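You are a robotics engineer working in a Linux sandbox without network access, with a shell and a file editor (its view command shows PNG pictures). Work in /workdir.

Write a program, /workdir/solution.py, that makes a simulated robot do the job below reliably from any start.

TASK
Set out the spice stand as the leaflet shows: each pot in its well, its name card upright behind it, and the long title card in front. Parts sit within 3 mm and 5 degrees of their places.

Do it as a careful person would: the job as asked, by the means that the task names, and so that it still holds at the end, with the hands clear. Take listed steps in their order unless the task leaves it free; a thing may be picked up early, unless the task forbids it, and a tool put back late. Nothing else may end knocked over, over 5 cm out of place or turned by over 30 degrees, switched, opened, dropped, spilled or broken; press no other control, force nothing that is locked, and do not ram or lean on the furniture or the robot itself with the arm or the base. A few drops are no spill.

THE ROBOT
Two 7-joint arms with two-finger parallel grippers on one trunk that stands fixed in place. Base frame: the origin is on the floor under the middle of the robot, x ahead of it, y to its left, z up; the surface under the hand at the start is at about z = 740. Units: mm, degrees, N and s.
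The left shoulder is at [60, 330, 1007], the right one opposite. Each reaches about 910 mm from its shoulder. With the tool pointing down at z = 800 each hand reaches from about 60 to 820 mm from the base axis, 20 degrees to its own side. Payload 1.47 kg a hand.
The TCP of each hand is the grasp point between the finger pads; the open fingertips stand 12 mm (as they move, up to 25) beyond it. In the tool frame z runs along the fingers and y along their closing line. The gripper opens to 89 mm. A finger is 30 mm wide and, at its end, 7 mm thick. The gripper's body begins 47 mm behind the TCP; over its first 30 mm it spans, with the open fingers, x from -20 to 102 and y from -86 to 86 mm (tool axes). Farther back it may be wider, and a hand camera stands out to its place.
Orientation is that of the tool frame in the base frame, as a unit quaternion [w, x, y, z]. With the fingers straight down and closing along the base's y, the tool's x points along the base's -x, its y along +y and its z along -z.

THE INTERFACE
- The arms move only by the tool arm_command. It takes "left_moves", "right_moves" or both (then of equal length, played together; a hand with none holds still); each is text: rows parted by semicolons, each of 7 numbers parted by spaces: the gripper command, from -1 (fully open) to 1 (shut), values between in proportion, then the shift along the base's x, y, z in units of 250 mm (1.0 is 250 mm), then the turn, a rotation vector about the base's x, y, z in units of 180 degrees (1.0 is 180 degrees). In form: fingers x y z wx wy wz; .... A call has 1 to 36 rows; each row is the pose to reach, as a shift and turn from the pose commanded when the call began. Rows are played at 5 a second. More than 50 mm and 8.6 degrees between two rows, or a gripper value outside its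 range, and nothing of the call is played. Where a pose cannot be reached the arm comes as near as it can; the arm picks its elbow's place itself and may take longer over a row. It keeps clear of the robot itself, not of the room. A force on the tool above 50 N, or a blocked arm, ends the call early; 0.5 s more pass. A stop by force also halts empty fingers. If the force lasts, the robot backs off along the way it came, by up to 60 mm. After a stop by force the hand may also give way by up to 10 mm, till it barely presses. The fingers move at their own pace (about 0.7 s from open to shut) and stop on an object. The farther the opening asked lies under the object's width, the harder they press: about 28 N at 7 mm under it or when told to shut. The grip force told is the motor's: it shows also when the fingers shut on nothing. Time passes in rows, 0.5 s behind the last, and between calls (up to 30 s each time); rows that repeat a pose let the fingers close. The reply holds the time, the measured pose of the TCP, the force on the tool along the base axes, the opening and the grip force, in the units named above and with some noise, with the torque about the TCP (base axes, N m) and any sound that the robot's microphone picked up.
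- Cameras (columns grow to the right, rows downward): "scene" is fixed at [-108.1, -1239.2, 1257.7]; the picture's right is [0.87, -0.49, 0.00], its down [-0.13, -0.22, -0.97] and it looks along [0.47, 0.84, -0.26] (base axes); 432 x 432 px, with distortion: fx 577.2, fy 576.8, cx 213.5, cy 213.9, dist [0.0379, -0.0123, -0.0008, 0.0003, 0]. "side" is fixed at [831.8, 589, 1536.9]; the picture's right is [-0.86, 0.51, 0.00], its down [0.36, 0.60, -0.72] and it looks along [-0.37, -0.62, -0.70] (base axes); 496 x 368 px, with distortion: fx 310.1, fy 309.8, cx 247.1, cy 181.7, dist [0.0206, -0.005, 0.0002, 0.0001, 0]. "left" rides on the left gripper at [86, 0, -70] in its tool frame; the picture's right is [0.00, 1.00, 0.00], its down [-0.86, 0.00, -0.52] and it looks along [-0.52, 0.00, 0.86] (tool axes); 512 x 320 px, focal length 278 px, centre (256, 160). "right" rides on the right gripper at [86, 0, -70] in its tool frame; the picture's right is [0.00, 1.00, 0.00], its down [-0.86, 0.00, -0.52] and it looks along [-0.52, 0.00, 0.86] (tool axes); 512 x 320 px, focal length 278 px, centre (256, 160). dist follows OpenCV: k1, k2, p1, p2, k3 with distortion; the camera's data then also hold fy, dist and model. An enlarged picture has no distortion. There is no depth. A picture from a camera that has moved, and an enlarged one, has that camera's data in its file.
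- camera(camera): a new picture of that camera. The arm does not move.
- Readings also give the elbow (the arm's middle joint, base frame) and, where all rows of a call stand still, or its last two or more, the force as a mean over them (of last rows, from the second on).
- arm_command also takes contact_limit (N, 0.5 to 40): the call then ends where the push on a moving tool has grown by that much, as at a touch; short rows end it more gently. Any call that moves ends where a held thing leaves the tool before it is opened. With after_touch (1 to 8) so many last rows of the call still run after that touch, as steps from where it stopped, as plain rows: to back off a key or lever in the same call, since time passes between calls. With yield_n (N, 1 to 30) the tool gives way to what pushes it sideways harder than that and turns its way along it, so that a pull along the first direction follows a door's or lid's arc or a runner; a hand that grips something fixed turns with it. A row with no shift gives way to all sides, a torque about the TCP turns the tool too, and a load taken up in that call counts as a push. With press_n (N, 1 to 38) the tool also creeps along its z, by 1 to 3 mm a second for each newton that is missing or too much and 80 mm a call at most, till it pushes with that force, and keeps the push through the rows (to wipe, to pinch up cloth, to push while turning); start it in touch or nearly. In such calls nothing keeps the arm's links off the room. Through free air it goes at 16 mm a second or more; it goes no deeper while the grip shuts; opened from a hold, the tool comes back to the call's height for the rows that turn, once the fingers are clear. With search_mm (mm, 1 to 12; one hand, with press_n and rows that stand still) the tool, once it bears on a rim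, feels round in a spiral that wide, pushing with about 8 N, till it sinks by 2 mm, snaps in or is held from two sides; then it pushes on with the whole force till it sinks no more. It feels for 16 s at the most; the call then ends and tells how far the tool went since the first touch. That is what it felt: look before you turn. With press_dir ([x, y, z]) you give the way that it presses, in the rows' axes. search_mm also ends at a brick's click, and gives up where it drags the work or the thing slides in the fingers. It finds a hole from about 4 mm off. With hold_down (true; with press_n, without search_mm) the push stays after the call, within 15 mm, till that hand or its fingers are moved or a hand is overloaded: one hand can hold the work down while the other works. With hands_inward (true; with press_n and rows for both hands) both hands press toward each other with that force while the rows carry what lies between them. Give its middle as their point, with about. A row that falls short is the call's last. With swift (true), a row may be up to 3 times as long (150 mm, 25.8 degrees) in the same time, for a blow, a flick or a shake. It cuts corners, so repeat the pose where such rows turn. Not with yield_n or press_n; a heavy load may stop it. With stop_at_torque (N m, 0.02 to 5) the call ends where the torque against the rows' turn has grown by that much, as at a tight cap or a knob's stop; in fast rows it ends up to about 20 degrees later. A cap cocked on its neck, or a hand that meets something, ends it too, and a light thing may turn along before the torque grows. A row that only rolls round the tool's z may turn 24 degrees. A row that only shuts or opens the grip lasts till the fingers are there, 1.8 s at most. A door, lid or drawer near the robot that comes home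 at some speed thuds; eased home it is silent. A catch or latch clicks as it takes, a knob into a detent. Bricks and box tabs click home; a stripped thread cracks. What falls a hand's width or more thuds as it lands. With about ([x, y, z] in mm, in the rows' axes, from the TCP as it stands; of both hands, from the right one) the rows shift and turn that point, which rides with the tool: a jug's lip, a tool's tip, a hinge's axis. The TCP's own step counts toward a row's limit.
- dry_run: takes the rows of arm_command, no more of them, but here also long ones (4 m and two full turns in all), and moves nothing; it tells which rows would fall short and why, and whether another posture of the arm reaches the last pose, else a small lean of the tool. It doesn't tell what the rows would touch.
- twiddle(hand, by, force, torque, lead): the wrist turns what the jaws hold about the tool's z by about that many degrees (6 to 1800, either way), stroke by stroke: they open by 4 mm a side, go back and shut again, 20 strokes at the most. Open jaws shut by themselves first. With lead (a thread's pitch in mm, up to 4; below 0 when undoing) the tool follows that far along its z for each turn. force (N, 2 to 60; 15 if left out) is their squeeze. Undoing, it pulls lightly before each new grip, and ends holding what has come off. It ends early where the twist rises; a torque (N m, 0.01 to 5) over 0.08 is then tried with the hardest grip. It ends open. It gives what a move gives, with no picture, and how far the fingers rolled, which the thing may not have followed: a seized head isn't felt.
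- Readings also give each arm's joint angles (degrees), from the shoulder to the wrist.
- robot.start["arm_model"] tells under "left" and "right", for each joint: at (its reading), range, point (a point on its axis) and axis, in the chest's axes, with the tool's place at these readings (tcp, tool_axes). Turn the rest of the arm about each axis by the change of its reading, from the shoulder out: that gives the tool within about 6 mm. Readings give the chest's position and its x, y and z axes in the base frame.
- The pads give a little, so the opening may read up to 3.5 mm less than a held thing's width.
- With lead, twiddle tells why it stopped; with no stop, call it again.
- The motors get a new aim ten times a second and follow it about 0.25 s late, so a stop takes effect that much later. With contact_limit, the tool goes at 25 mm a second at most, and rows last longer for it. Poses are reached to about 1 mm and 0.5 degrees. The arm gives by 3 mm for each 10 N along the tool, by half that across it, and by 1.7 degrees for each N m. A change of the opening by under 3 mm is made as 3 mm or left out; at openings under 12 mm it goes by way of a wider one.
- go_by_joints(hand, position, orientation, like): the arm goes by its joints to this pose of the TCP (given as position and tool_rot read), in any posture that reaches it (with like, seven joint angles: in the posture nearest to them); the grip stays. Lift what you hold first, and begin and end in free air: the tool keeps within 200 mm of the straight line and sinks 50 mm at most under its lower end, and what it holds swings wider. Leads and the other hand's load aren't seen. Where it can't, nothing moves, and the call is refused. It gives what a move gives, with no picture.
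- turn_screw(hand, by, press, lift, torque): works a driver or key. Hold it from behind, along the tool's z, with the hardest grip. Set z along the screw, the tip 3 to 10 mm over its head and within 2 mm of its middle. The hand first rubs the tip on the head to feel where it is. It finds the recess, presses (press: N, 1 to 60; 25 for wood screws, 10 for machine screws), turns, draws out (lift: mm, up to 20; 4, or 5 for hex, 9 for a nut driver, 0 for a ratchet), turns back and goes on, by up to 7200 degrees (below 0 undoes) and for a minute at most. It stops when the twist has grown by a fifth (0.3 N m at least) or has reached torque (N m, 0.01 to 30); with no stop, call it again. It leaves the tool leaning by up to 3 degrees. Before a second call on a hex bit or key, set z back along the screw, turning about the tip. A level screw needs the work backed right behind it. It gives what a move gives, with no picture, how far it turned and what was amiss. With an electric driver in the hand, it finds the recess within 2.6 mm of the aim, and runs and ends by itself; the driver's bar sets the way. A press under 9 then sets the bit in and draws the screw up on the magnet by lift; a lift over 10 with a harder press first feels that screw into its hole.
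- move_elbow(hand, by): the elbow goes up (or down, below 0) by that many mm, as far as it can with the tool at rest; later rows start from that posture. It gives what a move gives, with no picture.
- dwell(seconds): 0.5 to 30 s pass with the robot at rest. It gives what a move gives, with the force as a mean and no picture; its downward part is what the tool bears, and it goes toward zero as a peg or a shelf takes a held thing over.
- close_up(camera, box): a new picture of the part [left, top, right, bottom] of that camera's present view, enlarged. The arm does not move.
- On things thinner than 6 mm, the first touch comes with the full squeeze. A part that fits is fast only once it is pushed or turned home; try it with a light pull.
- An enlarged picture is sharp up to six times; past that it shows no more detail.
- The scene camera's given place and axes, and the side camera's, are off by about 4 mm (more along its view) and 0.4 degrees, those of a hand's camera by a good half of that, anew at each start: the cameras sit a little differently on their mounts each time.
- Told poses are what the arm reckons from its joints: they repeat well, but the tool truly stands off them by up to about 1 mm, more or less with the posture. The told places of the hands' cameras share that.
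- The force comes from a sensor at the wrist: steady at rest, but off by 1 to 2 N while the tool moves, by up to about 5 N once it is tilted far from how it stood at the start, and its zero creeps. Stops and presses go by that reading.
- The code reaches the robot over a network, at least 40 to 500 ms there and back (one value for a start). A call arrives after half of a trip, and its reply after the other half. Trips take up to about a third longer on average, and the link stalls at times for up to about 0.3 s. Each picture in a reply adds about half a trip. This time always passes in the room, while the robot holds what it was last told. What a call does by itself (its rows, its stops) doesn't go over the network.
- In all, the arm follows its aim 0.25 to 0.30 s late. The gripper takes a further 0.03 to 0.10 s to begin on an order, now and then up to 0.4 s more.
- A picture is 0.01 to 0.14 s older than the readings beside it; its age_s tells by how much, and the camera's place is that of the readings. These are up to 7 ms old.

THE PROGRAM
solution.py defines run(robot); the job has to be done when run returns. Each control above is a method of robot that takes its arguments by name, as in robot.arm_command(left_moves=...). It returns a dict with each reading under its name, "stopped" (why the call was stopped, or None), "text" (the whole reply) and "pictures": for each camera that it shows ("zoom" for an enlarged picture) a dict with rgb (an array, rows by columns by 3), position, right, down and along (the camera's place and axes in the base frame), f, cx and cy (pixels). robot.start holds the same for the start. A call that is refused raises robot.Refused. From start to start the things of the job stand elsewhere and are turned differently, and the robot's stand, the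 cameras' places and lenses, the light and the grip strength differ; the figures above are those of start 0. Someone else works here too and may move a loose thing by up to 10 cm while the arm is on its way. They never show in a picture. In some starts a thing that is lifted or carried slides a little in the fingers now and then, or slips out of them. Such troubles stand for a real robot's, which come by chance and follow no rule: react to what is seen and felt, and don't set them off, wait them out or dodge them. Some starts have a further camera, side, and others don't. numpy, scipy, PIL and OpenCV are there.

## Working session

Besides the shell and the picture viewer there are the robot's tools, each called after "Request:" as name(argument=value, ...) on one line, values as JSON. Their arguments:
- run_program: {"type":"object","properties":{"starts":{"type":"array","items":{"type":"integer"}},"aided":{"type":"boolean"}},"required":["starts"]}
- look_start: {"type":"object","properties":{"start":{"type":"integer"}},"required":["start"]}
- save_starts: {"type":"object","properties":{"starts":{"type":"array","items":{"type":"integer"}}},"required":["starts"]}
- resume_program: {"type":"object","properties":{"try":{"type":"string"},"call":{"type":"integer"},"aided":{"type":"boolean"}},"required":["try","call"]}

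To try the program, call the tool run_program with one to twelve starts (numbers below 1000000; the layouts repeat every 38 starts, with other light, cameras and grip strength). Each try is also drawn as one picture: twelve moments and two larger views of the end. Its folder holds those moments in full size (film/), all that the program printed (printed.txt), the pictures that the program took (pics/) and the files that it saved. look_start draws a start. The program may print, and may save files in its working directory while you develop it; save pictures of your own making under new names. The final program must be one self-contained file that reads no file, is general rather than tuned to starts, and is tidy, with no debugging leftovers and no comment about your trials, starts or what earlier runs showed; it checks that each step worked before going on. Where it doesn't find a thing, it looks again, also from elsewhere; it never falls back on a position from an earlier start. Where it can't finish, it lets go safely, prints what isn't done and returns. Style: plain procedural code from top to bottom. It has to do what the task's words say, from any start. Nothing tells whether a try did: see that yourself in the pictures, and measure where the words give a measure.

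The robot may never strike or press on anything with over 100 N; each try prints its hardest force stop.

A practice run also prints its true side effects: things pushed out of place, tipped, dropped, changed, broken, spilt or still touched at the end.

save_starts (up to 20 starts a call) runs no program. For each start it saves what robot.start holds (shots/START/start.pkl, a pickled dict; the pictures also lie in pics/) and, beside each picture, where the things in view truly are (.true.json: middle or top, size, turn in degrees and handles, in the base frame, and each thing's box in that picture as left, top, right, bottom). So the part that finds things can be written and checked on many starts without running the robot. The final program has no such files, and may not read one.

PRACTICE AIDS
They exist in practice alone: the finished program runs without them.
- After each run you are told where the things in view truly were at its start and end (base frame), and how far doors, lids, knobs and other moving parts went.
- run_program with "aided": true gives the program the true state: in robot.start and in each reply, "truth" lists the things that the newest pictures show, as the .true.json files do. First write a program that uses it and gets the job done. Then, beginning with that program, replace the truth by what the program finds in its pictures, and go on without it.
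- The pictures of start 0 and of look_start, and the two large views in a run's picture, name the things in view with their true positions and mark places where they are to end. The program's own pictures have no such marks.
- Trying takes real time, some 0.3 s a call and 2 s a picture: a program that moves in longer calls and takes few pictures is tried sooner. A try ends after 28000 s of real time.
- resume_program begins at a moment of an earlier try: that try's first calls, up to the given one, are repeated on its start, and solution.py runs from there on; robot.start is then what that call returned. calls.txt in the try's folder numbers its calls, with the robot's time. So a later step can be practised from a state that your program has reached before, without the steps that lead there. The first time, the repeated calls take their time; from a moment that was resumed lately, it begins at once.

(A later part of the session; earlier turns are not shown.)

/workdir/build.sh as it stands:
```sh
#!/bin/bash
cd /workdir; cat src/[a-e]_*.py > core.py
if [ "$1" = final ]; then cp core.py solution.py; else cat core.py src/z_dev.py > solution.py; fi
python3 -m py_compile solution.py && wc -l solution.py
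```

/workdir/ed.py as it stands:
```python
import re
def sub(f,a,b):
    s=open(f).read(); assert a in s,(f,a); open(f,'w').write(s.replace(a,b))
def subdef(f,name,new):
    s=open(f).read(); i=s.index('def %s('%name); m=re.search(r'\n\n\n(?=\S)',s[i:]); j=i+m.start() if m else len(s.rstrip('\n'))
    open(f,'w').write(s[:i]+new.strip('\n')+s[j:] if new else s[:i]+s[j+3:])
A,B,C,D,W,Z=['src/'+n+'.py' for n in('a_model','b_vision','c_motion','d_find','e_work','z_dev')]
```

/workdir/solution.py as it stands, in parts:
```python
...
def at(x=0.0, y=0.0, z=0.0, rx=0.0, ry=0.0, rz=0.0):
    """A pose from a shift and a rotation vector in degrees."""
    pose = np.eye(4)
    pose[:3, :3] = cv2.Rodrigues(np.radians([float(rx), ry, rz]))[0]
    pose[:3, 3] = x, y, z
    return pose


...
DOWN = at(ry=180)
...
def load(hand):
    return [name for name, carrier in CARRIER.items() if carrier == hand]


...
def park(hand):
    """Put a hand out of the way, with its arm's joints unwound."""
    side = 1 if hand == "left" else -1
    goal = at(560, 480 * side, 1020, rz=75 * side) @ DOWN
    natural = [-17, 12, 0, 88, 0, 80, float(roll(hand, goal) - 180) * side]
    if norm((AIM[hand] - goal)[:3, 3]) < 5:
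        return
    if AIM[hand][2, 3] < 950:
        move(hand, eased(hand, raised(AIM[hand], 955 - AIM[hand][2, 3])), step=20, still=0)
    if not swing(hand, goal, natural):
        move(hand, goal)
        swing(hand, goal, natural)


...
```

```bash
cd /workdir && cat x13.py; echo; cat x9.py; cat exp.py; for r in runs/05[1-8]*; do echo $r; head -c 900 $r/printed.txt; done
```

```text
def T(n="salt card"): 
    r=ROBOT["robot"].camera(camera="right"); t=TR(n,r); print("   card",t.get("centre"),t.get("yaw"),t.get("tilt"), "F",ROBOT["readings"]["right_wrist_force"], tool("right")[:3,3].round(1)); return t
def up(by):
    try: rise("right", by)
    except Trouble as e: print(e, tool("right")[:3,3], ROBOT["readings"]["text"][-300:])
def stroke(start, goal, n, f=4, op=14):
    travel("right", raised(start, 25), op)
    print("short",lower("right", raised(start,-8), 2, 3))
    move("right", still=4, press=f); T(n)
    dz=(tool("right")-start)[2,3]
    move("right", raised(goal,dz), step=6, still=2, press=f)
    t=T(n)
    up(60)
    return t
def run(robot):
    restore(robot); ROBOT["home"]=POSE["stand"]; CARRIER.pop("salt card",None); POSE.pop("salt card",None)
    park("left")
    tip=DOWN@at(z=-24.4)
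    n="oregano card"
    take(n)
    travel("right", at(400,-250,748,rz=-90)@at(rx=15)@inv(POSE[n])@tool("right"))
    let_go(n); lose(n); set_fingers("right",60); rise("right",90); t=T(n)
    a=at(*t["centre"][:2],742.3,rz=0)@tip
    t=stroke(a, at(0,-100,0)@a,n)
    a=at(*t["centre"][:2],742.3,rz=0)@tip
    t=stroke(a, at(*t["centre"][:2],742.3,rz=-60)@tip,n)
    a=at(*t["centre"][:2],742.3,rz=0)@at(ry=15)@tip
    t=stroke(a, at(0,60,0)@a,n,4,0)
    a=at(*t["centre"][:2],740,rz=t["yaw"]+90)@DOWN@at(z=-fingertip(55))
    t=stroke(a, at(*60*a[:3,1])@a,n,2,55)

def show(tag,name="salt card"):
    r=ROBOT["robot"].dwell(seconds=0.5); t=TR(name,r) or TR(name,ROBOT["robot"].camera(camera="right")) or TR(name,ROBOT["robot"].camera(camera="scene"))
    print(tag,t.get("centre"),t.get("yaw"),t.get("tilt"),t.get("foot_top_z"),"tcp",tool("right")[:3,3].round(1),"F",r["right_wrist_force"]); return t
def run(robot):
    restore(robot); name="salt card"; h="right"
    take(name)
    goal=at(490,40,742.5,rz=-90)@at(rx=20)
    travel(h, raised(goal,10)@inv(POSE[name])@tool(h)); move(h, goal@inv(POSE[name])@tool(h),step=4)
    set_fingers(h,50) if CARRIER.pop(name) else 0
    POSE.pop(name); move(h, AIM[h]@at(z=-60),step=15)
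    t=show("laid")
    c=np.array(t["centre"],float)
    R=POSE["stand"]; loc=placed(inv(R),c); W=40
    # pad of the near finger at local y
    def padpose(y,z): return R@at(loc[0],y,z)@at(y=W/2)@DOWN@at(z=-fingertip(W))
    y0=loc[1]-33-6
    travel(h, padpose(y0,20),W); move(h,padpose(y0,5),step=5)
    move(h,padpose(y0,-0.8),step=1,still=4); show("table"); dz=(tool(h)-padpose(y0,0))[2,3]-0.4; print("dz",dz,"w",width(h))
    return_pose=None
    move(h,padpose(y0,dz+0.6),step=1,still=0)
    move(h,padpose(-96-66-3,dz+0.6),step=3,still=2); show("near wall")
    move(h,padpose(-96-66+2,dz+0.6),step=1,still=2); show("at wall"); print(TR("stand"))
    for k,angs in enumerate(((2,4,6,8,10),(13,16,20,24),(28,32,36,40),(45,50,55,60,65))):
        goals=[padpose(-96-66*np.cos(np.radians(a))+2+a/10,dz+0.6+66*np.sin(np.radians(a))*0.97) for a in angs]
        move(h,*goals,step=3,still=1); show("arc %d"%angs[-1])
    move(h,padpose(-96+6-3,dz+0.6+58),step=2,still=2); show("up")
"""python3 exp.py RUN VIEW tail.py : solution.py = core + saved state + tail"""
import sys,pickle,glob,numpy as np
run,n,tail=sys.argv[1:4]
d=pickle.load(open('runs/%s/v%03d.pkl'%(run,int(n)),'rb'))
s=''.join(open(f).read() for f in sorted(glob.glob('src/[a-e]_*.py')))
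if 'dev' in sys.argv: s+=open('src/z_dev.py').read()
s+='\nnp.set_printoptions(precision=2, suppress=True, linewidth=200)\ndef restore(robot):\n    ROBOT.update(robot=robot, readings=robot.start, drawn=np.zeros(2))\n'
s+='    POSE.update({k:np.array(v) for k,v in %r.items()})\n'%{k:v.tolist() for k,v in d['POSE'].items()}
s+='    MOUNT.update({k:np.array(v) for k,v in %r.items()})\n    CARRIER.update(%r)\n'%({k:v.tolist() for k,v in d['MOUNT'].items()},d['CARRIER'])
s+='''    for h in SHOULDER:
        AIM[h]=tool(h); OPENING[h]=width(h) if not load(h) else 30 if h=="left" else 0
def TR(name,r=None):
    t=(r or ROBOT["readings"]).get("truth",[]); t=t["things"] if isinstance(t,dict) else t
    name={"title card":"long title card","stand":"spice stand"}.get(name,name.replace(" card"," name card"))
    return next((x for x in t if x["name"]==name),{})
'''
s+=open(tail).read()
if 'dev' in sys.argv: s+="""
_x=run
def run(robot):
    import sys
    out=sys.stdout; sys.stdout=open("log.txt","w")
    try: _x(robot)
    except Exception: print(_tb.format_exc()[-600:])
    finally:
        sys.stdout.close(); sys.stdout=out
        print("".join(l for l in open("log.txt") if not l.lstrip()[:1].isdigit()))
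"""
open('solution.py','w').write(s)
runs/051_start103
real 319 s [" ['salt card']"] straighten 0 ['The spice stand is set out.'] 
runs/051_start210
real 255 s [] straighten 0 ['Trouble: the pepper card slipped out of the fingers.', 'Trouble: the pepper card does not stand in a slot.', 'Trouble: the pepper card does not stand in a slot.', 'Trouble: the pepper card does not stand in a slot.', 'Trouble: the pepper card does not stand in a slot.', 'Not finished: the trouble does not go away.', 'Not in place: pepper card, sumac card, paprika pot, turmeric pot, oregano pot, paprika car'] 
runs/052_start210
{'name': 'pepper name card', 'centre': [759.0, -218.0, 785.0], 'size': [50.0, 2.0, 66.0], 'yaw': -83.0, 'tilt': 4, 'foot_top_z': [752.0, 818.0]}
{'name': 'pepper name card', 'centre': [759.0, -218.0, 785.0], 'size': [50.0, 2.0, 66.0], 'yaw': -83.0, 'tilt': 4, 'foot_top_z': [752.0, 818.0]}
done [('pepper card', [488.0, 84.0, 816.0], 0)]

runs/053_start103
{'name': 'sumac name card', 'centre': [620.0, -266.0, 791.0], 'size': [50.0, 2.0, 66.0], 'yaw': -85.0, 'tilt': 17, 'foot_top_z': [752.0, 830.0]}
{'name': 'sumac name card', 'centre': [620.0, -266.0, 791.0], 'size': [50.0, 2.0, 66.0], 'yaw': -85.0, 'tilt': 17, 'foot_top_z': [752.0, 830.0]}
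done [('sumac card', [701.0, -72.0, 816.0], 0)]

runs/054_start300
real 411 s [" ['pepper card']"] straighten 0 ['The spice stand is set out.'] 
runs/054_start301
real 450 s [' []'] straighten 0 ['Trouble: the sumac card slipped out of the fingers.', 'The spice stand is set out.'] 
runs/054_start302
real 480 s [" ['salt card']"] straighten 0 ['Trouble: the pepper pot slipped out of the fingers.', 'The spice stand is set out.'] 
runs/054_start303
real 395 s [' []'] straighten 0 ['The spice stand is set out.'] 
runs/054_start304
real 410 s [" ['salt card']"] straighten 0 ['The spice stand is set out.'] 
runs/054_start305
real 457 s [' []'] straighten 0 ['Trouble: the salt pot slipped out of the fingers.', 'The spice stand is set out.'] 
runs/054_start306
real 577 s [] straighten 0 ['Trouble: the salt card slipped out of the fingers.', 'Trouble: the salt card could not be taken.', 'Trouble: the salt card could not be taken.', 'Trouble: the salt card could not be taken.', 'Trouble: the salt card could not be taken.', 'Not finished: the trouble does not go away.', 'Not in place: salt card, pepper card, sumac card, paprika pot, turmeric pot, oregano pot, '] 
runs/054_start307
real 411 s [" ['salt card']"] straighten 0 ['The spice stand is set out.'] 
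runs/054_start308
real 421 s [' []'] straighten 0 ['Trouble: the oregano card slipped out of the fingers.', 'The spice stand is set out.'] 
runs/054_start309
real 1122 s [] straighten 0 ['Trouble: the paprika pot slipped out of the fingers.', 'Trouble: the paprika pot was not found.', 'Trouble: the paprika pot was not found.', 'Trouble: the paprika pot was not found.', 'Trouble: the paprika pot was not found.', 'Not finished: the trouble does not go away.', 'Not in place: paprika pot, turmeric pot, oregano pot, paprika card, turmeric card, oregano'] 
runs/054_start310
real 410 s [" ['salt card']"] straighten 0 ['The spice stand is set out.'] 
runs/054_start311
real 378 s [' []'] straighten 0 ['The spice stand is set out.'] 
runs/055_start306
short 12.300000000000068
clock: 239.0 left_position: [560.1, 479.6, 1019.8] left_tool_rot: [0.001, -0.609, 0.793, 0.0] left_wrist_force: [-0.3, -0.3, -0.6] left_mean force: [-0.14, -0.16, -0.69] left_ft_torque: [0.05, -0.04, 
   card [645.0, -199.0, 760.0] -101.0 101 F [0.1, 0.2, 0.3] [ 636.4 -288.3  773.7]
   card [645.0, -199.0, 760.0] -101.0 101 F [0.1, 0.3, -0.2] [ 636.6 -288.3  863.9]
short 31.000000000000114
clock: 253.3 left_position: [560.1, 479.5, 1019.7] left_tool_rot: [0.001, -0.609, 0.793, 0.0] left_wrist_force: [-0.2, 0.0, -0.6] left_mean force: [-0.09, 0.02, -0.67] left_ft_torque: [0.01, -0.03, 0.
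   card [469.0, -196.0, 765.0] -105.0 70 F [3.0, -0.3, 4.2] [ 426.5 -189.6  781.1]
   card [461.0, -194.0, 763.0] -104.0 73 F [0.1, 0.3, -0.1] [ 424.8 -188.5  868.9]
short 32.90000000000009
clock: 285.4 left_position: [560.0, 479.6, 1019.7] left_tool_rot: [0.002, -0.609, 0.793, -0runs/056_start306
short 12.0
   card [646.0, -190.0, 760.0] -103.0 101 F [0.1, 0.2, 0.6] [ 652.5 -189.7  788.4]
   card [646.0, -190.0, 760.0] -103.0 101 F [-1.3, -0.3, 4.3] [ 653.  -189.5  788.1]
   card [645.0, -202.0, 760.0] -100.0 101 F [1.2, 2.1, 3.5] [ 649.2 -218.9  788.1]
   card [644.0, -202.0, 760.0] -100.0 101 F [0.1, 0.1, -0.1] [ 648.3 -219.9  846.1]
short 11.300000000000068
   card [644.0, -202.0, 760.0] -100.0 101 F [0.3, 0.2, 0.4] [ 654.5 -202.4  787.7]
   card [645.0, -202.0, 760.0] -100.0 101 F [-0.6, -0.6, 6.8] [ 655.3 -202.   787.1]
   card [643.0, -210.0, 760.0] -99.0 102 F [1.9, 3.6, 7.5] [ 653.5 -227.8  786.5]
(a, at(-3,-30,0)@a,"salt card",8)
  File "solution.py", line 1602, in stroke
    rise("right", 60)
    ~~~~^^^^^^^^^^^^^
  File "solution.py", line 1038, in rise
    move(hand, eased(hand, raised(AIM[hand], by)), step=15, still=3)
    ~~~~^^^^^^^^^^^^^^^^^^^^^^^^^^^^^^^^^^^^^^^^runs/057_start306
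   card [375.0, -250.0, 741.0] -89.0 90 F [0.5, 0.1, -0.3] [ 383.3 -249.8  900.6]
short 9.100000000000023
   card [376.0, -249.0, 741.0] -89.0 90 F [-1.4, 0.0, 4.9] [ 375.9 -249.8  767.6]
   card [401.0, -345.0, 741.0] 164.0 90 F [0.1, -0.4, 5.3] [ 374.8 -350.5  767.4]
short 8.800000000000068
   card [401.0, -347.0, 741.0] 163.0 90 F [-0.9, 0.4, 3.4] [ 401.4 -345.1  767.5]
   card [406.0, -338.0, 741.0] -162.0 90 F [0.1, -0.3, 3.6] [ 401.1 -345.6  767.5]
short 11.831409838546847
   card [406.0, -338.0, 741.0] -162.0 90 F [-0.5, 0.9, 4.5] [ 412.2 -338.3  769.5]
   card [385.0, -257.0, 741.0] -99.0 90 F [-0.6, -0.9, 3.7] [ 411.9 -278.1  768.2]
short 8.152941176470563
   card [384.0, -257.0, 741.0] -99.0 90 F [-0.1, -0.2, 3.4] [ 384.6 -256.8  762. ]
   card [393.0, -200.0, 741.0] -99.0 90 F [-0.6, -0.8, 2.6] [ 394.6 -198.1  761.9]

runs/058_start306
done {'name': 'salt name card', 'centre': [661.0, 188.0, 816.0], 'size': [50.0, 2.0, 66.0], 'yaw': 90.0, 'tilt': 0, 'foot_top_z': [783.0, 849.0]}
```

```bash
cd /workdir && cat > p17.py <<'EOF'
from ed import *
sub(C, '''    """Put a hand out of the way, with its arm's joints unwound."""
    side = 1 if hand == "left" else -1
    goal = at(560, 480 * side, 1020, rz=75 * side) @ DOWN
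''', '''    """Put a hand out of the way, with its arm's joints unwound; a card is kept over the bare table."""
    side = 1 if hand == "left" else -1
    goal = at(390 if hand == "right" and load(hand) else 560, 480 * side, 1020, rz=75 * side) @ DOWN
''')
EOF
python3 p17.py && ./build.sh && (echo; echo 'POOL = POTS; NDROP = 2; FAR = 0.5'; cat hook_drop.py) >> solution.py && python3 -m py_compile solution.py
```

```text
1910 solution.py
```

Request:
run_program(starts=[34,35,36,37,0,1,2,3,4,5,6,7], aided=true)

```text
start 34: the program ran to its end; ended at 702 s after 335 calls; force stops 0; side effects: none; picture: runs/063_start34/film.png
truly, at the start (base frame, mm): spice stand middle [595.0, 58.0, 768.0], turned -94.0 degrees; paprika pot middle [623.0, 259.0, 771.0], turned -102.0 degrees; paprika name card middle [705.0, -268.0, 785.0], turned -91.0 degrees; turmeric pot middle [562.0, 355.0, 771.0], turned -102.0 degrees; turmeric name card middle [708.0, -124.0, 785.0], turned -91.0 degrees; oregano pot middle [713.0, 232.0, 771.0], turned -168.0 degrees; oregano name card middle [628.0, -122.0, 785.0], turned -91.0 degrees; salt pot middle [651.0, 328.0, 771.0], turned 13.0 degrees; salt name card middle [625.0, -266.0, 785.0], turned -91.0 degrees; pepper pot middle [543.0, 265.0, 771.0], turned -31.0 degrees; pepper name card middle [707.0, -196.0, 785.0], turned -91.0 degrees; sumac pot middle [718.0, 323.0, 771.0], turned -102.0 degrees; sumac name card middle [627.0, -194.0, 785.0], turned -91.0 degrees; long title card middle [547.0, -193.0, 771.0], turned -91.0 degrees; blue lead middle [556.0, -610.0, 743.0]; yellow lead middle [556.0, -760.0, 743.0]
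truly, at the end (base frame, mm): spice stand middle [595.0, 58.0, 768.0], turned -94.0 degrees; paprika pot middle [556.0, 135.0, 776.0], turned -115.0 degrees; paprika name card middle [595.0, 133.0, 790.0], turned -93.0 degrees; turmeric pot middle [552.0, 61.0, 776.0], turned -135.0 degrees; turmeric name card middle [591.0, 59.0, 790.0], turned -94.0 degrees; oregano pot middle [547.0, -13.0, 776.0], turned 178.0 degrees; oregano name card middle [586.0, -15.0, 790.0], turned -94.0 degrees; salt pot middle [641.0, 130.0, 802.0], turned 19.0 degrees; salt name card middle [680.0, 128.0, 816.0], turned -94.0 degrees; pepper pot middle [636.0, 55.0, 802.0], turned -45.0 degrees; pepper name card middle [675.0, 53.0, 816.0], turned -94.0 degrees; sumac pot middle [632.0, -18.0, 802.0], turned -135.0 degrees; sumac name card middle [671.0, -21.0, 816.0], turned -94.0 degrees; long title card middle [508.0, 64.0, 765.0], turned -94.0 degrees; red lead middle [556.0, -460.0, 743.0]; red plug middle [665.0, -498.0, 747.0], turned -90.0 degrees
real 643 s [" ['pepper card']"] straighten 0 ['Trouble: the sumac pot was let fall.', 'Trouble: the oregano pot was let fall.', 'The spice stand is set out.'] VERDICT ok worst 2.1

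start 35: the program ran to its end; ended at 762 s after 369 calls; force stops 0; side effects: none; picture: runs/063_start35/film.png
truly, at the start (base frame, mm): spice stand middle [618.0, 67.0, 768.0], turned -85.0 degrees; paprika pot middle [652.0, 271.0, 771.0], turned 165.0 degrees; paprika name card middle [725.0, -268.0, 785.0], turned -85.0 degrees; turmeric pot middle [561.0, 358.0, 771.0], turned -86.0 degrees; turmeric name card middle [714.0, -125.0, 785.0], turned -85.0 degrees; oregano pot middle [726.0, 287.0, 771.0], turned -86.0 degrees; oregano name card middle [634.0, -131.0, 785.0], turned -85.0 degrees; salt pot middle [645.0, 356.0, 771.0], turned -56.0 degrees; salt name card middle [646.0, -275.0, 785.0], turned -85.0 degrees; pepper pot middle [567.0, 276.0, 771.0], turned -86.0 degrees; pepper name card middle [720.0, -196.0, 785.0], turned -85.0 degrees; sumac pot middle [721.0, 369.0, 771.0], turned -86.0 degrees; sumac name card middle [640.0, -203.0, 785.0], turned -85.0 degrees; long title card middle [560.0, -209.0, 771.0], turned -85.0 degrees; blue lead middle [556.0, -610.0, 743.0]; red lead middle [556.0, -460.0, 743.0]
truly, at the end (base frame, mm): spice stand middle [548.0, 107.0, 768.0], turned -79.0 degrees; paprika pot middle [491.0, 172.0, 776.0], turned 126.0 degrees; paprika name card middle [530.0, 179.0, 790.0], turned -80.0 degrees; turmeric pot middle [505.0, 99.0, 776.0], turned 139.0 degrees; turmeric name card middle [544.0, 106.0, 790.0], turned -79.0 degrees; oregano pot middle [519.0, 27.0, 776.0], turned -115.0 degrees; oregano name card middle [558.0, 33.0, 790.0], turned -79.0 degrees; salt pot middle [575.0, 188.0, 802.0], turned -76.0 degrees; salt name card middle [613.0, 195.0, 816.0], turned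 -79.0 degrees; pepper pot middle [589.0, 115.0, 802.0], turned -96.0 degrees; pepper name card middle [628.0, 122.0, 816.0], turned -79.0 degrees; sumac pot middle [603.0, 42.0, 802.0], turned -6.0 degrees; sumac name card middle [641.0, 50.0, 816.0], turned -79.0 degrees; long title card middle [462.0, 91.0, 765.0], turned -79.0 degrees; red lead middle [556.0, -460.0, 743.0]; red plug middle [665.0, -498.0, 747.0], turned -90.0 degrees
real 705 s [" ['salt card']"] straighten 0 ['Trouble: the stand is not where it was.', 'Trouble: the sumac pot was let fall.', 'Trouble: the turmeric pot was let fall.', 'The spice stand is set out.'] VERDICT ok worst 1.2

start 36: the program ran to its end; ended at 744 s after 352 calls; force stops 0; side effects: none; picture: runs/063_start36/film.png
truly, at the start (base frame, mm): spice stand middle [692.0, -81.0, 768.0], turned -92.0 degrees; paprika pot middle [673.0, 135.0, 771.0], turned 114.0 degrees; paprika name card middle [743.0, -446.0, 785.0], turned -96.0 degrees; turmeric pot middle [608.0, 204.0, 771.0], turned -89.0 degrees; turmeric name card middle [758.0, -303.0, 785.0], turned -96.0 degrees; oregano pot middle [769.0, 124.0, 771.0], turned -89.0 degrees; oregano name card middle [678.0, -295.0, 785.0], turned -96.0 degrees; salt pot middle [672.0, 208.0, 771.0], turned 0.0 degrees; salt name card middle [664.0, -438.0, 785.0], turned -96.0 degrees; pepper pot middle [609.0, 122.0, 771.0], turned -89.0 degrees; pepper name card middle [751.0, -374.0, 785.0], turned -96.0 degrees; sumac pot middle [759.0, 190.0, 771.0], turned 175.0 degrees; sumac name card middle [671.0, -366.0, 785.0], turned -96.0 degrees; long title card middle [592.0, -358.0, 771.0], turned -96.0 degrees; grey pot board middle [689.0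, 164.0, 746.0], turned -89.0 degrees
truly, at the end (base frame, mm): spice stand middle [654.0, -75.0, 768.0], turned -91.0 degrees; paprika pot middle [611.0, 0.0, 776.0], turned 94.0 degrees; paprika name card middle [650.0, -2.0, 790.0], turned -91.0 degrees; turmeric pot middle [610.0, -74.0, 776.0], turned -121.0 degrees; turmeric name card middle [650.0, -75.0, 790.0], turned -91.0 degrees; oregano pot middle [609.0, -147.0, 776.0], turned -92.0 degrees; oregano name card middle [648.0, -147.0, 790.0], turned -91.0 degrees; salt pot middle [696.0, -2.0, 802.0], turned -57.0 degrees; salt name card middle [735.0, -3.0, 816.0], turned -91.0 degrees; pepper pot middle [695.0, -75.0, 802.0], turned -126.0 degrees; pepper name card middle [734.0, -76.0, 816.0], turned -91.0 degrees; sumac pot middle [694.0, -149.0, 802.0], turned 111.0 degrees; sumac name card middle [733.0, -149.0, 816.0], turned -91.0 degrees; long title card middle [567.0, -74.0, 765.0], turned -91.0 degrees; red lead middle [606.0, -610.0, 743.0]; grey card board middle [671.0, -366.0, 752.0], turned -96.0 degrees
real 655 s [' []'] straighten 0 ['Trouble: the salt pot was let fall.', 'Trouble: the pepper pot was let fall.', 'The spice stand is set out.'] VERDICT ok worst 2.0

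start 37: the program ran to its end; ended at 803 s after 386 calls; force stops 0; side effects: none; picture: runs/063_start37/film.png
truly, at the start (base frame, mm): spice stand middle [660.0, -32.0, 768.0], turned -96.0 degrees; paprika pot middle [662.0, 166.0, 771.0], turned -89.0 degrees; paprika name card middle [750.0, -359.0, 785.0], turned -90.0 degrees; turmeric pot middle [572.0, 230.0, 771.0], turned 37.0 degrees; turmeric name card middle [749.0, -215.0, 785.0], turned -90.0 degrees; oregano pot middle [742.0, 168.0, 771.0], turned -89.0 degrees; oregano name card middle [669.0, -216.0, 785.0], turned -90.0 degrees; salt pot middle [660.0, 248.0, 771.0], turned -89.0 degrees; salt name card middle [670.0, -360.0, 785.0], turned -90.0 degrees; pepper pot middle [582.0, 164.0, 771.0], turned -89.0 degrees; pepper name card middle [749.0, -287.0, 785.0], turned -90.0 degrees; sumac pot middle [730.0, 247.0, 771.0], turned -74.0 degrees; sumac name card middle [669.0, -288.0, 785.0], turned -90.0 degrees; long title card middle [589.0, -288.0, 771.0], turned -90.0 degrees; grey pot board middle [661.0, 207.0, 746.0], turned -89.0 degrees; red lead middle [606.0, -560.0, 743.0]
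truly, at the end (base frame, mm): spice stand middle [599.0, -43.0, 768.0], turned -97.0 degrees; paprika pot middle [565.0, 35.0, 776.0], turned -108.0 degrees; paprika name card middle [603.0, 30.0, 790.0], turned -97.0 degrees; turmeric pot middle [556.0, -38.0, 776.0], turned 9.0 degrees; turmeric name card middle [594.0, -43.0, 790.0], turned -97.0 degrees; oregano pot middle [547.0, -111.0, 776.0], turned -115.0 degrees; oregano name card middle [585.0, -117.0, 790.0], turned -97.0 degrees; salt pot middle [650.0, 25.0, 802.0], turned -92.0 degrees; salt name card middle [688.0, 20.0, 816.0], turned -97.0 degrees; pepper pot middle [640.0, -49.0, 802.0], turned -105.0 degrees; pepper name card middle [679.0, -53.0, 816.0], turned -97.0 degrees; sumac pot middle [631.0, -122.0, 802.0], turned -143.0 degrees; sumac name card middle [670.0, -127.0, 816.0], turned -97.0 degrees; long title card middle [512.0, -33.0, 765.0], turned -97.0 degrees; red lead middle [606.0, -560.0, 743.0]; red plug middle [715.0, -523.0, 747.0], turned -90.0 degrees
real 731 s [" ['salt card']"] straighten 0 ['Trouble: the stand is not where it was.', 'Trouble: the sumac pot was let fall.', 'Trouble: the paprika pot was let fall.', 'Trouble: the title card slipped out of the fingers.', 'Trouble: the title card slipped out of the fingers.', 'The spice stand is set out.'] VERDICT ok worst 1.5

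start 0: the program ran to its end; ended at 583 s after 335 calls; force stops 0; side effects: none; picture: runs/063_start0/film.png
truly, at the start (base frame, mm): spice stand middle [627.0, 5.0, 768.0], turned -86.0 degrees; paprika pot middle [646.0, 225.0, 771.0], turned -83.0 degrees; paprika name card middle [704.0, -343.0, 785.0], turned -94.0 degrees; turmeric pot middle [556.0, 296.0, 771.0], turned -83.0 degrees; turmeric name card middle [713.0, -199.0, 785.0], turned -94.0 degrees; oregano pot middle [725.0, 235.0, 771.0], turned -83.0 degrees; oregano name card middle [633.0, -194.0, 785.0], turned -94.0 degrees; salt pot middle [619.0, 306.0, 771.0], turned -83.0 degrees; salt name card middle [624.0, -338.0, 785.0], turned -94.0 degrees; pepper pot middle [566.0, 215.0, 771.0], turned -83.0 degrees; pepper name card middle [708.0, -271.0, 785.0], turned -94.0 degrees; sumac pot middle [715.0, 316.0, 771.0], turned -83.0 degrees; sumac name card middle [629.0, -266.0, 785.0], turned -94.0 degrees; long title card middle [549.0, -261.0, 771.0], turned -94.0 degrees; grey pot board middle [641.0, 265.0, 746.0], turned -83.0 degrees; blue lead middle [556.0, -660.0, 743.0]
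truly, at the end (base frame, mm): spice stand middle [590.0, 3.0, 768.0], turned -86.0 degrees; paprika pot middle [542.0, 74.0, 776.0], turned -100.0 degrees; paprika name card middle [581.0, 77.0, 790.0], turned -86.0 degrees; turmeric pot middle [547.0, 1.0, 776.0], turned -109.0 degrees; turmeric name card middle [586.0, 3.0, 790.0], turned -86.0 degrees; oregano pot middle [551.0, -73.0, 776.0], turned -102.0 degrees; oregano name card middle [590.0, -71.0, 790.0], turned -86.0 degrees; salt pot middle [627.0, 79.0, 802.0], turned -94.0 degrees; salt name card middle [666.0, 81.0, 816.0], turned -86.0 degrees; pepper pot middle [631.0, 5.0, 802.0], turned -99.0 degrees; pepper name card middle [670.0, 8.0, 816.0], turned -86.0 degrees; sumac pot middle [636.0, -68.0, 802.0], turned -140.0 degrees; sumac name card middle [675.0, -66.0, 816.0], turned -86.0 degrees; long title card middle [503.0, -3.0, 765.0], turned -86.0 degrees; red lead middle [556.0, -510.0, 743.0]; red plug middle [665.0, -473.0, 747.0], turned -90.0 degrees
real 567 s [" ['salt card']"] straighten 0 ['Trouble: the salt pot was let fall.', 'Trouble: the paprika pot was let fall.', 'The spice stand is set out.'] VERDICT ok worst 1.5

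start 1: the program ran to its end; ended at 716 s after 334 calls; force stops 0; side effects: none; picture: runs/063_start1/film.png
truly, at the start (base frame, mm): spice stand middle [682.0, 75.0, 768.0], turned -91.0 degrees; paprika pot middle [698.0, 262.0, 771.0], turned -89.0 degrees; paprika name card middle [770.0, -283.0, 785.0], turned -86.0 degrees; turmeric pot middle [616.0, 342.0, 771.0], turned -89.0 degrees; turmeric name card middle [761.0, -140.0, 785.0], turned -86.0 degrees; oregano pot middle [781.0, 257.0, 771.0], turned -99.0 degrees; oregano name card middle [681.0, -145.0, 785.0], turned -86.0 degrees; salt pot middle [696.0, 344.0, 771.0], turned -89.0 degrees; salt name card middle [690.0, -289.0, 785.0], turned -86.0 degrees; pepper pot middle [618.0, 261.0, 771.0], turned -89.0 degrees; pepper name card middle [766.0, -212.0, 785.0], turned -86.0 degrees; sumac pot middle [776.0, 345.0, 771.0], turned -89.0 degrees; sumac name card middle [686.0, -217.0, 785.0], turned -86.0 degrees; long title card middle [606.0, -222.0, 771.0], turned -86.0 degrees; blue lead middle [606.0, -610.0, 743.0]; red lead middle [606.0, -460.0, 743.0]
truly, at the end (base frame, mm): spice stand middle [588.0, 67.0, 768.0], turned -93.0 degrees; paprika pot middle [549.0, 143.0, 776.0], turned -92.0 degrees; paprika name card middle [588.0, 141.0, 790.0], turned -93.0 degrees; turmeric pot middle [545.0, 69.0, 776.0], turned -122.0 degrees; turmeric name card middle [584.0, 68.0, 790.0], turned -93.0 degrees; oregano pot middle [540.0, -5.0, 776.0], turned -103.0 degrees; oregano name card middle [580.0, -6.0, 790.0], turned -93.0 degrees; salt pot middle [634.0, 139.0, 802.0], turned -114.0 degrees; salt name card middle [673.0, 137.0, 816.0], turned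 -93.0 degrees; pepper pot middle [630.0, 65.0, 802.0], turned -103.0 degrees; pepper name card middle [669.0, 63.0, 816.0], turned -93.0 degrees; sumac pot middle [625.0, -9.0, 802.0], turned 73.0 degrees; sumac name card middle [664.0, -11.0, 816.0], turned -93.0 degrees; long title card middle [501.0, 72.0, 765.0], turned -93.0 degrees; red lead middle [606.0, -460.0, 743.0]; blue lead middle [606.0, -610.0, 743.0]
real 650 s [' []'] straighten 0 ['Trouble: the stand is not where it was.', 'Trouble: the salt pot was let fall.', 'Trouble: the sumac pot was let fall.', 'The spice stand is set out.'] VERDICT ok worst 1.2

start 2: the program ran to its end; ended at 617 s after 324 calls; force stops 0; side effects: none; picture: runs/063_start2/film.png
truly, at the start (base frame, mm): spice stand middle [615.0, 116.0, 768.0], turned -89.0 degrees; paprika pot middle [628.0, 319.0, 771.0], turned -78.0 degrees; paprika name card middle [690.0, -209.0, 785.0], turned -95.0 degrees; turmeric pot middle [519.0, 392.0, 771.0], turned -169.0 degrees; turmeric name card middle [702.0, -65.0, 785.0], turned -95.0 degrees; oregano pot middle [706.0, 336.0, 771.0], turned -78.0 degrees; oregano name card middle [622.0, -59.0, 785.0], turned -95.0 degrees; salt pot middle [597.0, 404.0, 771.0], turned 160.0 degrees; salt name card middle [610.0, -203.0, 785.0], turned -95.0 degrees; pepper pot middle [550.0, 302.0, 771.0], turned -78.0 degrees; pepper name card middle [696.0, -137.0, 785.0], turned -95.0 degrees; sumac pot middle [701.0, 416.0, 771.0], turned -77.0 degrees; sumac name card middle [616.0, -131.0, 785.0], turned -95.0 degrees; long title card middle [536.0, -124.0, 771.0], turned -95.0 degrees; grey pot board middle [619.0, 359.0, 746.0], turned -78.0 degrees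; blue lead middle [556.0, -560.0, 743.0]
truly, at the end (base frame, mm): spice stand middle [579.0, 114.0, 768.0], turned -90.0 degrees; paprika pot middle [537.0, 189.0, 776.0], turned -99.0 degrees; paprika name card middle [576.0, 189.0, 790.0], turned -91.0 degrees; turmeric pot middle [537.0, 115.0, 776.0], turned 151.0 degrees; turmeric name card middle [575.0, 114.0, 790.0], turned -90.0 degrees; oregano pot middle [536.0, 40.0, 776.0], turned -93.0 degrees; oregano name card middle [575.0, 40.0, 790.0], turned -90.0 degrees; salt pot middle [622.0, 188.0, 802.0], turned 127.0 degrees; salt name card middle [661.0, 188.0, 816.0], turned -90.0 degrees; pepper pot middle [622.0, 113.0, 802.0], turned -88.0 degrees; pepper name card middle [660.0, 114.0, 816.0], turned -90.0 degrees; sumac pot middle [620.0, 40.0, 802.0], turned -117.0 degrees; sumac name card middle [660.0, 40.0, 816.0], turned -90.0 degrees; long title card middle [492.0, 115.0, 765.0], turned -90.0 degrees; red lead middle [556.0, -410.0, 743.0]; blue lead middle [556.0, -560.0, 743.0]
real 571 s [" ['salt card']"] straighten 0 ['Trouble: the salt pot was let fall.', 'Trouble: the oregano pot was let fall.', 'The spice stand is set out.'] VERDICT ok worst 1.4

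start 3: the program ran to its end; ended at 598 s after 318 calls; force stops 0; side effects: none; picture: runs/063_start3/film.png
truly, at the start (base frame, mm): spice stand middle [665.0, -48.0, 768.0], turned -87.0 degrees; paprika pot middle [684.0, 160.0, 771.0], turned 70.0 degrees; paprika name card middle [754.0, -381.0, 785.0], turned -84.0 degrees; turmeric pot middle [610.0, 225.0, 771.0], turned -85.0 degrees; turmeric name card middle [740.0, -238.0, 785.0], turned -84.0 degrees; oregano pot middle [777.0, 158.0, 771.0], turned -85.0 degrees; oregano name card middle [660.0, -246.0, 785.0], turned -84.0 degrees; salt pot middle [681.0, 240.0, 771.0], turned 82.0 degrees; salt name card middle [674.0, -389.0, 785.0], turned -84.0 degrees; pepper pot middle [617.0, 143.0, 771.0], turned -85.0 degrees; pepper name card middle [747.0, -309.0, 785.0], turned -84.0 degrees; sumac pot middle [769.0, 240.0, 771.0], turned -85.0 degrees; sumac name card middle [667.0, -317.0, 785.0], turned -84.0 degrees; long title card middle [588.0, -325.0, 771.0], turned -84.0 degrees; red lead middle [606.0, -560.0, 743.0]; blue lead middle [606.0, -710.0, 743.0]
truly, at the end (base frame, mm): spice stand middle [570.0, -67.0, 768.0], turned -87.0 degrees; paprika pot middle [523.0, 4.0, 776.0], turned 53.0 degrees; paprika name card middle [562.0, 6.0, 790.0], turned -87.0 degrees; turmeric pot middle [526.0, -69.0, 776.0], turned -105.0 degrees; turmeric name card middle [565.0, -68.0, 790.0], turned -88.0 degrees; oregano pot middle [530.0, -143.0, 776.0], turned -93.0 degrees; oregano name card middle [569.0, -141.0, 790.0], turned -87.0 degrees; salt pot middle [608.0, 9.0, 802.0], turned 65.0 degrees; salt name card middle [647.0, 11.0, 816.0], turned -87.0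 degrees; pepper pot middle [613.0, -65.0, 802.0], turned -102.0 degrees; pepper name card middle [650.0, -63.0, 816.0], turned -87.0 degrees; sumac pot middle [615.0, -138.0, 802.0], turned -156.0 degrees; sumac name card middle [654.0, -137.0, 816.0], turned -87.0 degrees; long title card middle [483.0, -72.0, 765.0], turned -87.0 degrees; red lead middle [606.0, -560.0, 743.0]; red plug middle [715.0, -523.0, 747.0], turned -90.0 degrees
real 596 s [" ['salt card']"] straighten 0 ['Trouble: the stand is not where it was.', 'Trouble: the sumac pot was let fall.', 'Trouble: the turmeric pot was let fall.', 'The spice stand is set out.'] VERDICT ok worst 1.3

start 4: the program ran to its end; ended at 751 s after 382 calls; force stops 0; side effects: none; picture: runs/063_start4/film.png
truly, at the start (base frame, mm): spice stand middle [670.0, -42.0, 768.0], turned -90.0 degrees; paprika pot middle [675.0, 170.0, 771.0], turned -98.0 degrees; paprika name card middle [723.0, -380.0, 785.0], turned -99.0 degrees; turmeric pot middle [607.0, 263.0, 771.0], turned -98.0 degrees; turmeric name card middle [747.0, -238.0, 785.0], turned -99.0 degrees; oregano pot middle [750.0, 174.0, 771.0], turned 23.0 degrees; oregano name card middle [668.0, -225.0, 785.0], turned -99.0 degrees; salt pot middle [687.0, 251.0, 771.0], turned -98.0 degrees; salt name card middle [645.0, -367.0, 785.0], turned -99.0 degrees; pepper pot middle [596.0, 191.0, 771.0], turned -98.0 degrees; pepper name card middle [735.0, -309.0, 785.0], turned -99.0 degrees; sumac pot middle [766.0, 240.0, 771.0], turned -98.0 degrees; sumac name card middle [656.0, -296.0, 785.0], turned -99.0 degrees; long title card middle [577.0, -283.0, 771.0], turned -99.0 degrees; red lead middle [606.0, -560.0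, 743.0]; blue lead middle [606.0, -710.0, 743.0]
truly, at the end (base frame, mm): spice stand middle [636.0, -40.0, 768.0], turned -90.0 degrees; paprika pot middle [592.0, 33.0, 776.0], turned -107.0 degrees; paprika name card middle [632.0, 33.0, 790.0], turned -89.0 degrees; turmeric pot middle [593.0, -40.0, 776.0], turned -109.0 degrees; turmeric name card middle [632.0, -39.0, 790.0], turned -90.0 degrees; oregano pot middle [593.0, -113.0, 776.0], turned -2.0 degrees; oregano name card middle [632.0, -112.0, 790.0], turned -90.0 degrees; salt pot middle [677.0, 34.0, 802.0], turned -116.0 degrees; salt name card middle [717.0, 34.0, 816.0], turned -90.0 degrees; pepper pot middle [677.0, -39.0, 802.0], turned 161.0 degrees; pepper name card middle [717.0, -39.0, 816.0], turned -90.0 degrees; sumac pot middle [678.0, -113.0, 802.0], turned -168.0 degrees; sumac name card middle [717.0, -112.0, 816.0], turned -90.0 degrees; long title card middle [550.0, -40.0, 765.0], turned -90.0 degrees; red lead middle [606.0, -560.0, 743.0]; red plug middle [715.0, -523.0, 747.0], turned -90.0 degrees
real 654 s [' []'] straighten 1 ['Trouble: the pepper pot was let fall.', 'Trouble: the oregano pot was let fall.', 'The spice stand is set out.'] VERDICT ok worst 2.0

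start 5: the program ran to its end; ended at 958 s after 413 calls; force stops 0; side effects: none; picture: runs/063_start5/film.png
truly, at the start (base frame, mm): spice stand middle [685.0, 27.0, 768.0], turned -91.0 degrees; paprika pot middle [660.0, 234.0, 771.0], turned -107.0 degrees; paprika name card middle [774.0, -310.0, 785.0], turned -84.0 degrees; turmeric pot middle [607.0, 335.0, 771.0], turned -107.0 degrees; turmeric name card middle [760.0, -167.0, 785.0], turned -84.0 degrees; oregano pot middle [737.0, 211.0, 771.0], turned -107.0 degrees; oregano name card middle [680.0, -175.0, 785.0], turned -84.0 degrees; salt pot middle [684.0, 312.0, 771.0], turned -107.0 degrees; salt name card middle [695.0, -318.0, 785.0], turned -84.0 degrees; pepper pot middle [592.0, 247.0, 771.0], turned 85.0 degrees; pepper name card middle [767.0, -239.0, 785.0], turned -84.0 degrees; sumac pot middle [760.0, 290.0, 771.0], turned -107.0 degrees; sumac name card middle [687.0, -247.0, 785.0], turned -84.0 degrees; long title card middle [608.0, -254.0, 771.0], turned -84.0 degrees; grey pot board middle [672.0, 273.0, 746.0], turned -107.0 degrees; blue lead middle [606.0, -660.0, 743.0]
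truly, at the end (base frame, mm): spice stand middle [648.0, 31.0, 768.0], turned -90.0 degrees; paprika pot middle [605.0, 104.0, 776.0], turned -125.0 degrees; paprika name card middle [644.0, 103.0, 790.0], turned -90.0 degrees; turmeric pot middle [604.0, 31.0, 776.0], turned 99.0 degrees; turmeric name card middle [644.0, 30.0, 790.0], turned -90.0 degrees; oregano pot middle [604.0, -42.0, 776.0], turned 163.0 degrees; oregano name card middle [643.0, -42.0, 790.0], turned -90.0 degrees; salt pot middle [689.0, 104.0, 802.0], turned -123.0 degrees; salt name card middle [729.0, 103.0, 816.0], turned -90.0 degrees; pepper pot middle [689.0, 31.0, 802.0], turned 86.0 degrees; pepper name card middle [729.0, 30.0, 816.0], turned -90.0 degrees; sumac pot middle [689.0, -43.0, 802.0], turned -130.0 degrees; sumac name card middle [728.0, -43.0, 816.0], turned -90.0 degrees; long title card middle [561.0, 31.0, 765.0], turned -90.0 degrees; red lead middle [606.0, -510.0, 743.0]; red plug middle [715.0, -473.0, 747.0], turned -90.0 degrees
real 777 s [" ['salt card', 'pepper card']", ' []'] straighten 1 ['Trouble: the turmeric pot was let fall.', 'Trouble: the oregano pot was let fall.', 'The spice stand is set out.'] VERDICT ok worst 2.0

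start 6: the program ran to its end; ended at 700 s after 329 calls; force stops 0; side effects: none; picture: runs/063_start6/film.png
truly, at the start (base frame, mm): spice stand middle [652.0, 60.0, 768.0], turned -84.0 degrees; paprika pot middle [676.0, 275.0, 771.0], turned -151.0 degrees; paprika name card middle [772.0, -286.0, 785.0], turned -90.0 degrees; turmeric pot middle [604.0, 344.0, 771.0], turned -84.0 degrees; turmeric name card middle [772.0, -142.0, 785.0], turned -90.0 degrees; oregano pot middle [782.0, 278.0, 771.0], turned -164.0 degrees; oregano name card middle [692.0, -142.0, 785.0], turned -90.0 degrees; salt pot middle [683.0, 352.0, 771.0], turned -84.0 degrees; salt name card middle [692.0, -286.0, 785.0], turned -90.0 degrees; pepper pot middle [612.0, 262.0, 771.0], turned -84.0 degrees; pepper name card middle [772.0, -214.0, 785.0], turned -90.0 degrees; sumac pot middle [751.0, 352.0, 771.0], turned 161.0 degrees; sumac name card middle [692.0, -214.0, 785.0], turned -90.0 degrees; long title card middle [612.0, -214.0, 771.0], turned -90.0 degrees; blue lead middle [606.0, -610.0, 743.0]; yellow lead middle [606.0, -760.0, 743.0]
truly, at the end (base frame, mm): spice stand middle [611.0, 57.0, 768.0], turned -84.0 degrees; paprika pot middle [560.0, 125.0, 776.0], turned -160.0 degrees; paprika name card middle [599.0, 129.0, 790.0], turned -83.0 degrees; turmeric pot middle [567.0, 52.0, 776.0], turned -119.0 degrees; turmeric name card middle [607.0, 56.0, 790.0], turned -84.0 degrees; oregano pot middle [575.0, -21.0, 776.0], turned -169.0 degrees; oregano name card middle [614.0, -16.0, 790.0], turned -85.0 degrees; salt pot middle [645.0, 134.0, 802.0], turned -88.0 degrees; salt name card middle [684.0, 137.0, 816.0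], turned -84.0 degrees; pepper pot middle [652.0, 60.0, 802.0], turned -99.0 degrees; pepper name card middle [691.0, 64.0, 816.0], turned -84.0 degrees; sumac pot middle [659.0, -12.0, 802.0], turned 94.0 degrees; sumac name card middle [698.0, -8.0, 816.0], turned -84.0 degrees; long title card middle [525.0, 48.0, 765.0], turned -84.0 degrees; red lead middle [606.0, -460.0, 743.0]; blue lead middle [606.0, -610.0, 743.0]
real 614 s [' []'] straighten 0 ['Trouble: the sumac pot was let fall.', 'Trouble: the paprika pot was let fall.', 'The spice stand is set out.'] VERDICT ok worst 2.1

start 7: the program ran to its end; ended at 751 s after 329 calls; force stops 0; side effects: none; picture: runs/063_start7/film.png
truly, at the start (base frame, mm): spice stand middle [692.0, -36.0, 768.0], turned -86.0 degrees; paprika pot middle [656.0, 188.0, 771.0], turned -94.0 degrees; paprika name card middle [764.0, -395.0, 785.0], turned -91.0 degrees; turmeric pot middle [581.0, 275.0, 771.0], turned -94.0 degrees; turmeric name card middle [767.0, -251.0, 785.0], turned -91.0 degrees; oregano pot middle [735.0, 183.0, 771.0], turned -94.0 degrees; oregano name card middle [687.0, -249.0, 785.0], turned -91.0 degrees; salt pot middle [661.0, 270.0, 771.0], turned -94.0 degrees; salt name card middle [684.0, -393.0, 785.0], turned -91.0 degrees; pepper pot middle [576.0, 193.0, 771.0], turned -94.0 degrees; pepper name card middle [766.0, -323.0, 785.0], turned -91.0 degrees; sumac pot middle [752.0, 284.0, 771.0], turned 95.0 degrees; sumac name card middle [686.0, -321.0, 785.0], turned -91.0 degrees; long title card middle [606.0, -319.0, 771.0], turned -91.0 degrees; red lead middle [606.0, -560.0, 743.0]; blue lead middle [606.0, -710.0, 743.0]
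truly, at the end (base frame, mm): spice stand middle [660.0, -37.0, 768.0], turned -85.0 degrees; paprika pot middle [610.0, 32.0, 776.0], turned -107.0 degrees; paprika name card middle [650.0, 35.0, 790.0], turned -85.0 degrees; turmeric pot middle [616.0, -41.0, 776.0], turned -119.0 degrees; turmeric name card middle [656.0, -37.0, 790.0], turned -85.0 degrees; oregano pot middle [622.0, -114.0, 776.0], turned -131.0 degrees; oregano name card middle [661.0, -110.0, 790.0], turned -86.0 degrees; salt pot middle [695.0, 39.0, 802.0], turned -106.0 degrees; salt name card middle [734.0, 42.0, 816.0], turned -85.0 degrees; pepper pot middle [700.0, -34.0, 802.0], turned -121.0 degrees; pepper name card middle [740.0, -30.0, 816.0], turned -85.0 degrees; sumac pot middle [706.0, -107.0, 802.0], turned 30.0 degrees; sumac name card middle [746.0, -104.0, 816.0], turned -85.0 degrees; long title card middle [573.0, -45.0, 765.0], turned -85.0 degrees; red lead middle [606.0, -560.0, 743.0]; red plug middle [715.0, -523.0, 747.0], turned -90.0 degrees
real 643 s [' []'] straighten 0 ['Trouble: the salt pot was let fall.', 'Trouble: the pepper pot was let fall.', 'The spice stand is set out.'] VERDICT ok worst 2.3
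```

```bash
cd /workdir && ls -d runs/063* | wc -l && grep -n "390 if" src/c_motion.py && ./build.sh final && python3 - <<'EOF'
import ast, re, builtins, symtable
src = open('solution.py').read()
tree = ast.parse(src)
defs = [n.name for n in tree.body if isinstance(n, (ast.FunctionDef, ast.ClassDef))]
consts = [t.id for n in tree.body if isinstance(n, ast.Assign) for tt in n.targets for t in ast.walk(tt) if isinstance(t, ast.Name)]
loads = [n.id for n in ast.walk(tree) if isinstance(n, ast.Name) and isinstance(n.ctx, ast.Load)]
print("unused:", [d for d in defs + consts if d not in loads])
print("dups:", [d for d in set(defs) if defs.count(d) > 1])
imports = [a.asname or a.name for n in tree.body if isinstance(n, (ast.Import, ast.ImportFrom)) for a in n.names]
print("unused imports:", [i for i in imports if i not in loads])
known = set(defs + consts + imports) | set(dir(builtins))
def walk(t):
    for s in t.get_symbols():
        if s.is_global() and s.is_referenced() and s.get_name() not in known: print("undefined", t.get_name(), s.get_name())
    for c in t.get_children(): walk(c)
walk(symtable.symtable(src, 's', 'exec'))
for f in ast.walk(tree):
    if isinstance(f, ast.FunctionDef):
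        names = {n.id for n in ast.walk(f) if isinstance(n, ast.Name) and isinstance(n.ctx, ast.Load)}
        st = {n.id for n in ast.walk(f) if isinstance(n, ast.Name) and isinstance(n.ctx, ast.Store)} | {a.arg for a in f.args.args}
        if st - names - {'_'}: print("unused local", f.name, st - names - {'_'})
print("long:", [i + 1 for i, l in enumerate(src.splitlines()) if len(l) > 120])
print(re.findall(r".*(?:truth|open\(|pickle|trial|debug|TODO).*", src))
EOF
```

```text
12
212:    goal = at(390 if hand == "right" and load(hand) else 560, 480 * side, 1020, rz=75 * side) @ DOWN
1805 solution.py
unused: ['run']
dups: []
unused imports: []
undefined top spice
undefined top y
undefined top z
undefined top x
undefined top name
undefined top opening
long: []
[]
```

```bash
cd /workdir && for s in 35 37 1 3; do echo "== $s"; grep -nE -B6 -A14 "stand is not where" runs/063_start$s/log.txt | grep -E "fit v.* stand|PULL|Trouble|PART" | cut -c1-150; done; grep -h "PULL" runs/063_start{35,37,1,3}/log.txt
```

```text
== 35
29-  62.1 PULL [-39.86  -3.29   0.  ]
32-  75.6   fit v9 stand [626.2  72.1 740.    0.    0.  -84.3] q 0.11
33:Trouble: the stand is not where it was.
40-  84.1   fit v10 stand [548.  107.4 740.    0.    0.  -79.3] q 0.92
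41-  84.1 PULL [0. 0. 0.]
42-  84.1 PART salt pot
== 37
29-  64.5 PULL [-39.81   3.92   0.  ]
32-  75.4   fit v9 stand [666.8 -38.7 740.   -0.   -0.  -97. ] q 0.16
33:Trouble: the stand is not where it was.
40-  84.2   fit v10 stand [597.8 -42.7 740.   -0.   -0.  -96.9] q 0.92
41-  84.2 PULL [0. 0. 0.]
42-  84.2 PART salt pot
== 1
29-  67.9 PULL [-105.      0.72    0.  ]
32-  78.6   fit v9 stand [674.9  68.6 740.   -0.   -0.  -92. ] q 0.23
33:Trouble: the stand is not where it was.
40-  87.3   fit v10 stand [588.7  67.3 740.   -0.   -0.  -93.2] q 0.93
41-  87.3 PULL [0. 0. 0.]
42-  87.3 PART salt pot
== 3
29-  65.9 PULL [-59.93  -2.95   0.  ]
32-  80.0   fit v9 stand [665.5 -50.5 740.    0.    0.  -87.7] q 0.21
33:Trouble: the stand is not where it was.
40-  89.6   fit v10 stand [567.8 -67.1 740.    0.    0.  -87.6] q 0.93
41-  89.6 PULL [0. 0. 0.]
42-  89.6 PART salt pot
  62.1 PULL [-39.86  -3.29   0.  ]
  84.1 PULL [0. 0. 0.]
 172.4 PULL [0. 0. 0.]
 459.6 PULL [0. 0. 0.]
  64.5 PULL [-39.81   3.92   0.  ]
  84.2 PULL [0. 0. 0.]
 175.7 PULL [0. 0. 0.]
 356.3 PULL [0. 0. 0.]
 655.9 PULL [0. 0. 0.]
 715.6 PULL [0. 0. 0.]
  67.9 PULL [-105.      0.72    0.  ]
  87.3 PULL [0. 0. 0.]
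 118.7 PULL [0. 0. 0.]
 239.1 PULL [0. 0. 0.]
  65.9 PULL [-59.93  -2.95   0.  ]
  89.6 PULL [0. 0. 0.]
 176.1 PULL [0. 0. 0.]
 374.8 PULL [0. 0. 0.]
```

```bash
cd /workdir && cp solution.py final_2.py && cp src/*.py src_v6/ && md5sum solution.py && cat judge.py | head -40; ls runs/063_start7 | grep -v "^v[0-9]"
```

```text
1f3d4234cd4aa6bc68066469f35b5bab  solution.py
"""python3 judge.py < text of run_program reply: offsets of the parts from their seats, from the true end places"""
import re,sys,numpy as np
X={'salt':-74,'pepper':0,'sumac':74,'paprika':-74,'turmeric':0,'oregano':74}
def judge(line):
    T={m[0].strip():(np.array([float(v) for v in m[1].split(',')]),float(m[2])) for m in re.findall(r'([a-z ]+) middle \[([^\]]*)\], turned (-?[\d.]+)',line)}
    s,yaw=T['spice stand']; names=[];P=[];Q=[]
    for k,x in X.items():
        back=k in('salt','pepper','sumac')
        names+=[k+' pot',k+' name card']; Q+=[(x,42 if back else -43,802 if back else 776),(x,81 if back else -4,816 if back else 790)]
    names.append('long title card'); Q.append((0,-87,765))
    a=np.radians(yaw); R=np.array([[np.cos(a),-np.sin(a)],[np.sin(a),np.cos(a)]])
    e={n:np.r_[(T[n][0][:2]-s[:2])@R-q[:2],T[n][0][2]-q[2]] for n,q in zip(names,Q) if n in T}
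    w=max(e,key=lambda n:np.linalg.norm(e[n]))
    turn=max(abs((T[n][1]-yaw+180)%360-180) for n in names if 'card' in n and n in T)
    return 'missing %s worst %s %s %.1f mm; card turn %.0f'%([n for n in names if n not in T],w,e[w].round(1),np.linalg.norm(e[w]),turn)
if __name__=='__main__':
    for l in sys.stdin:
        if 'at the end' in l: print(judge(l))
calls.txt
film
film.png
log.txt
pics
printed.txt
solution.py
```

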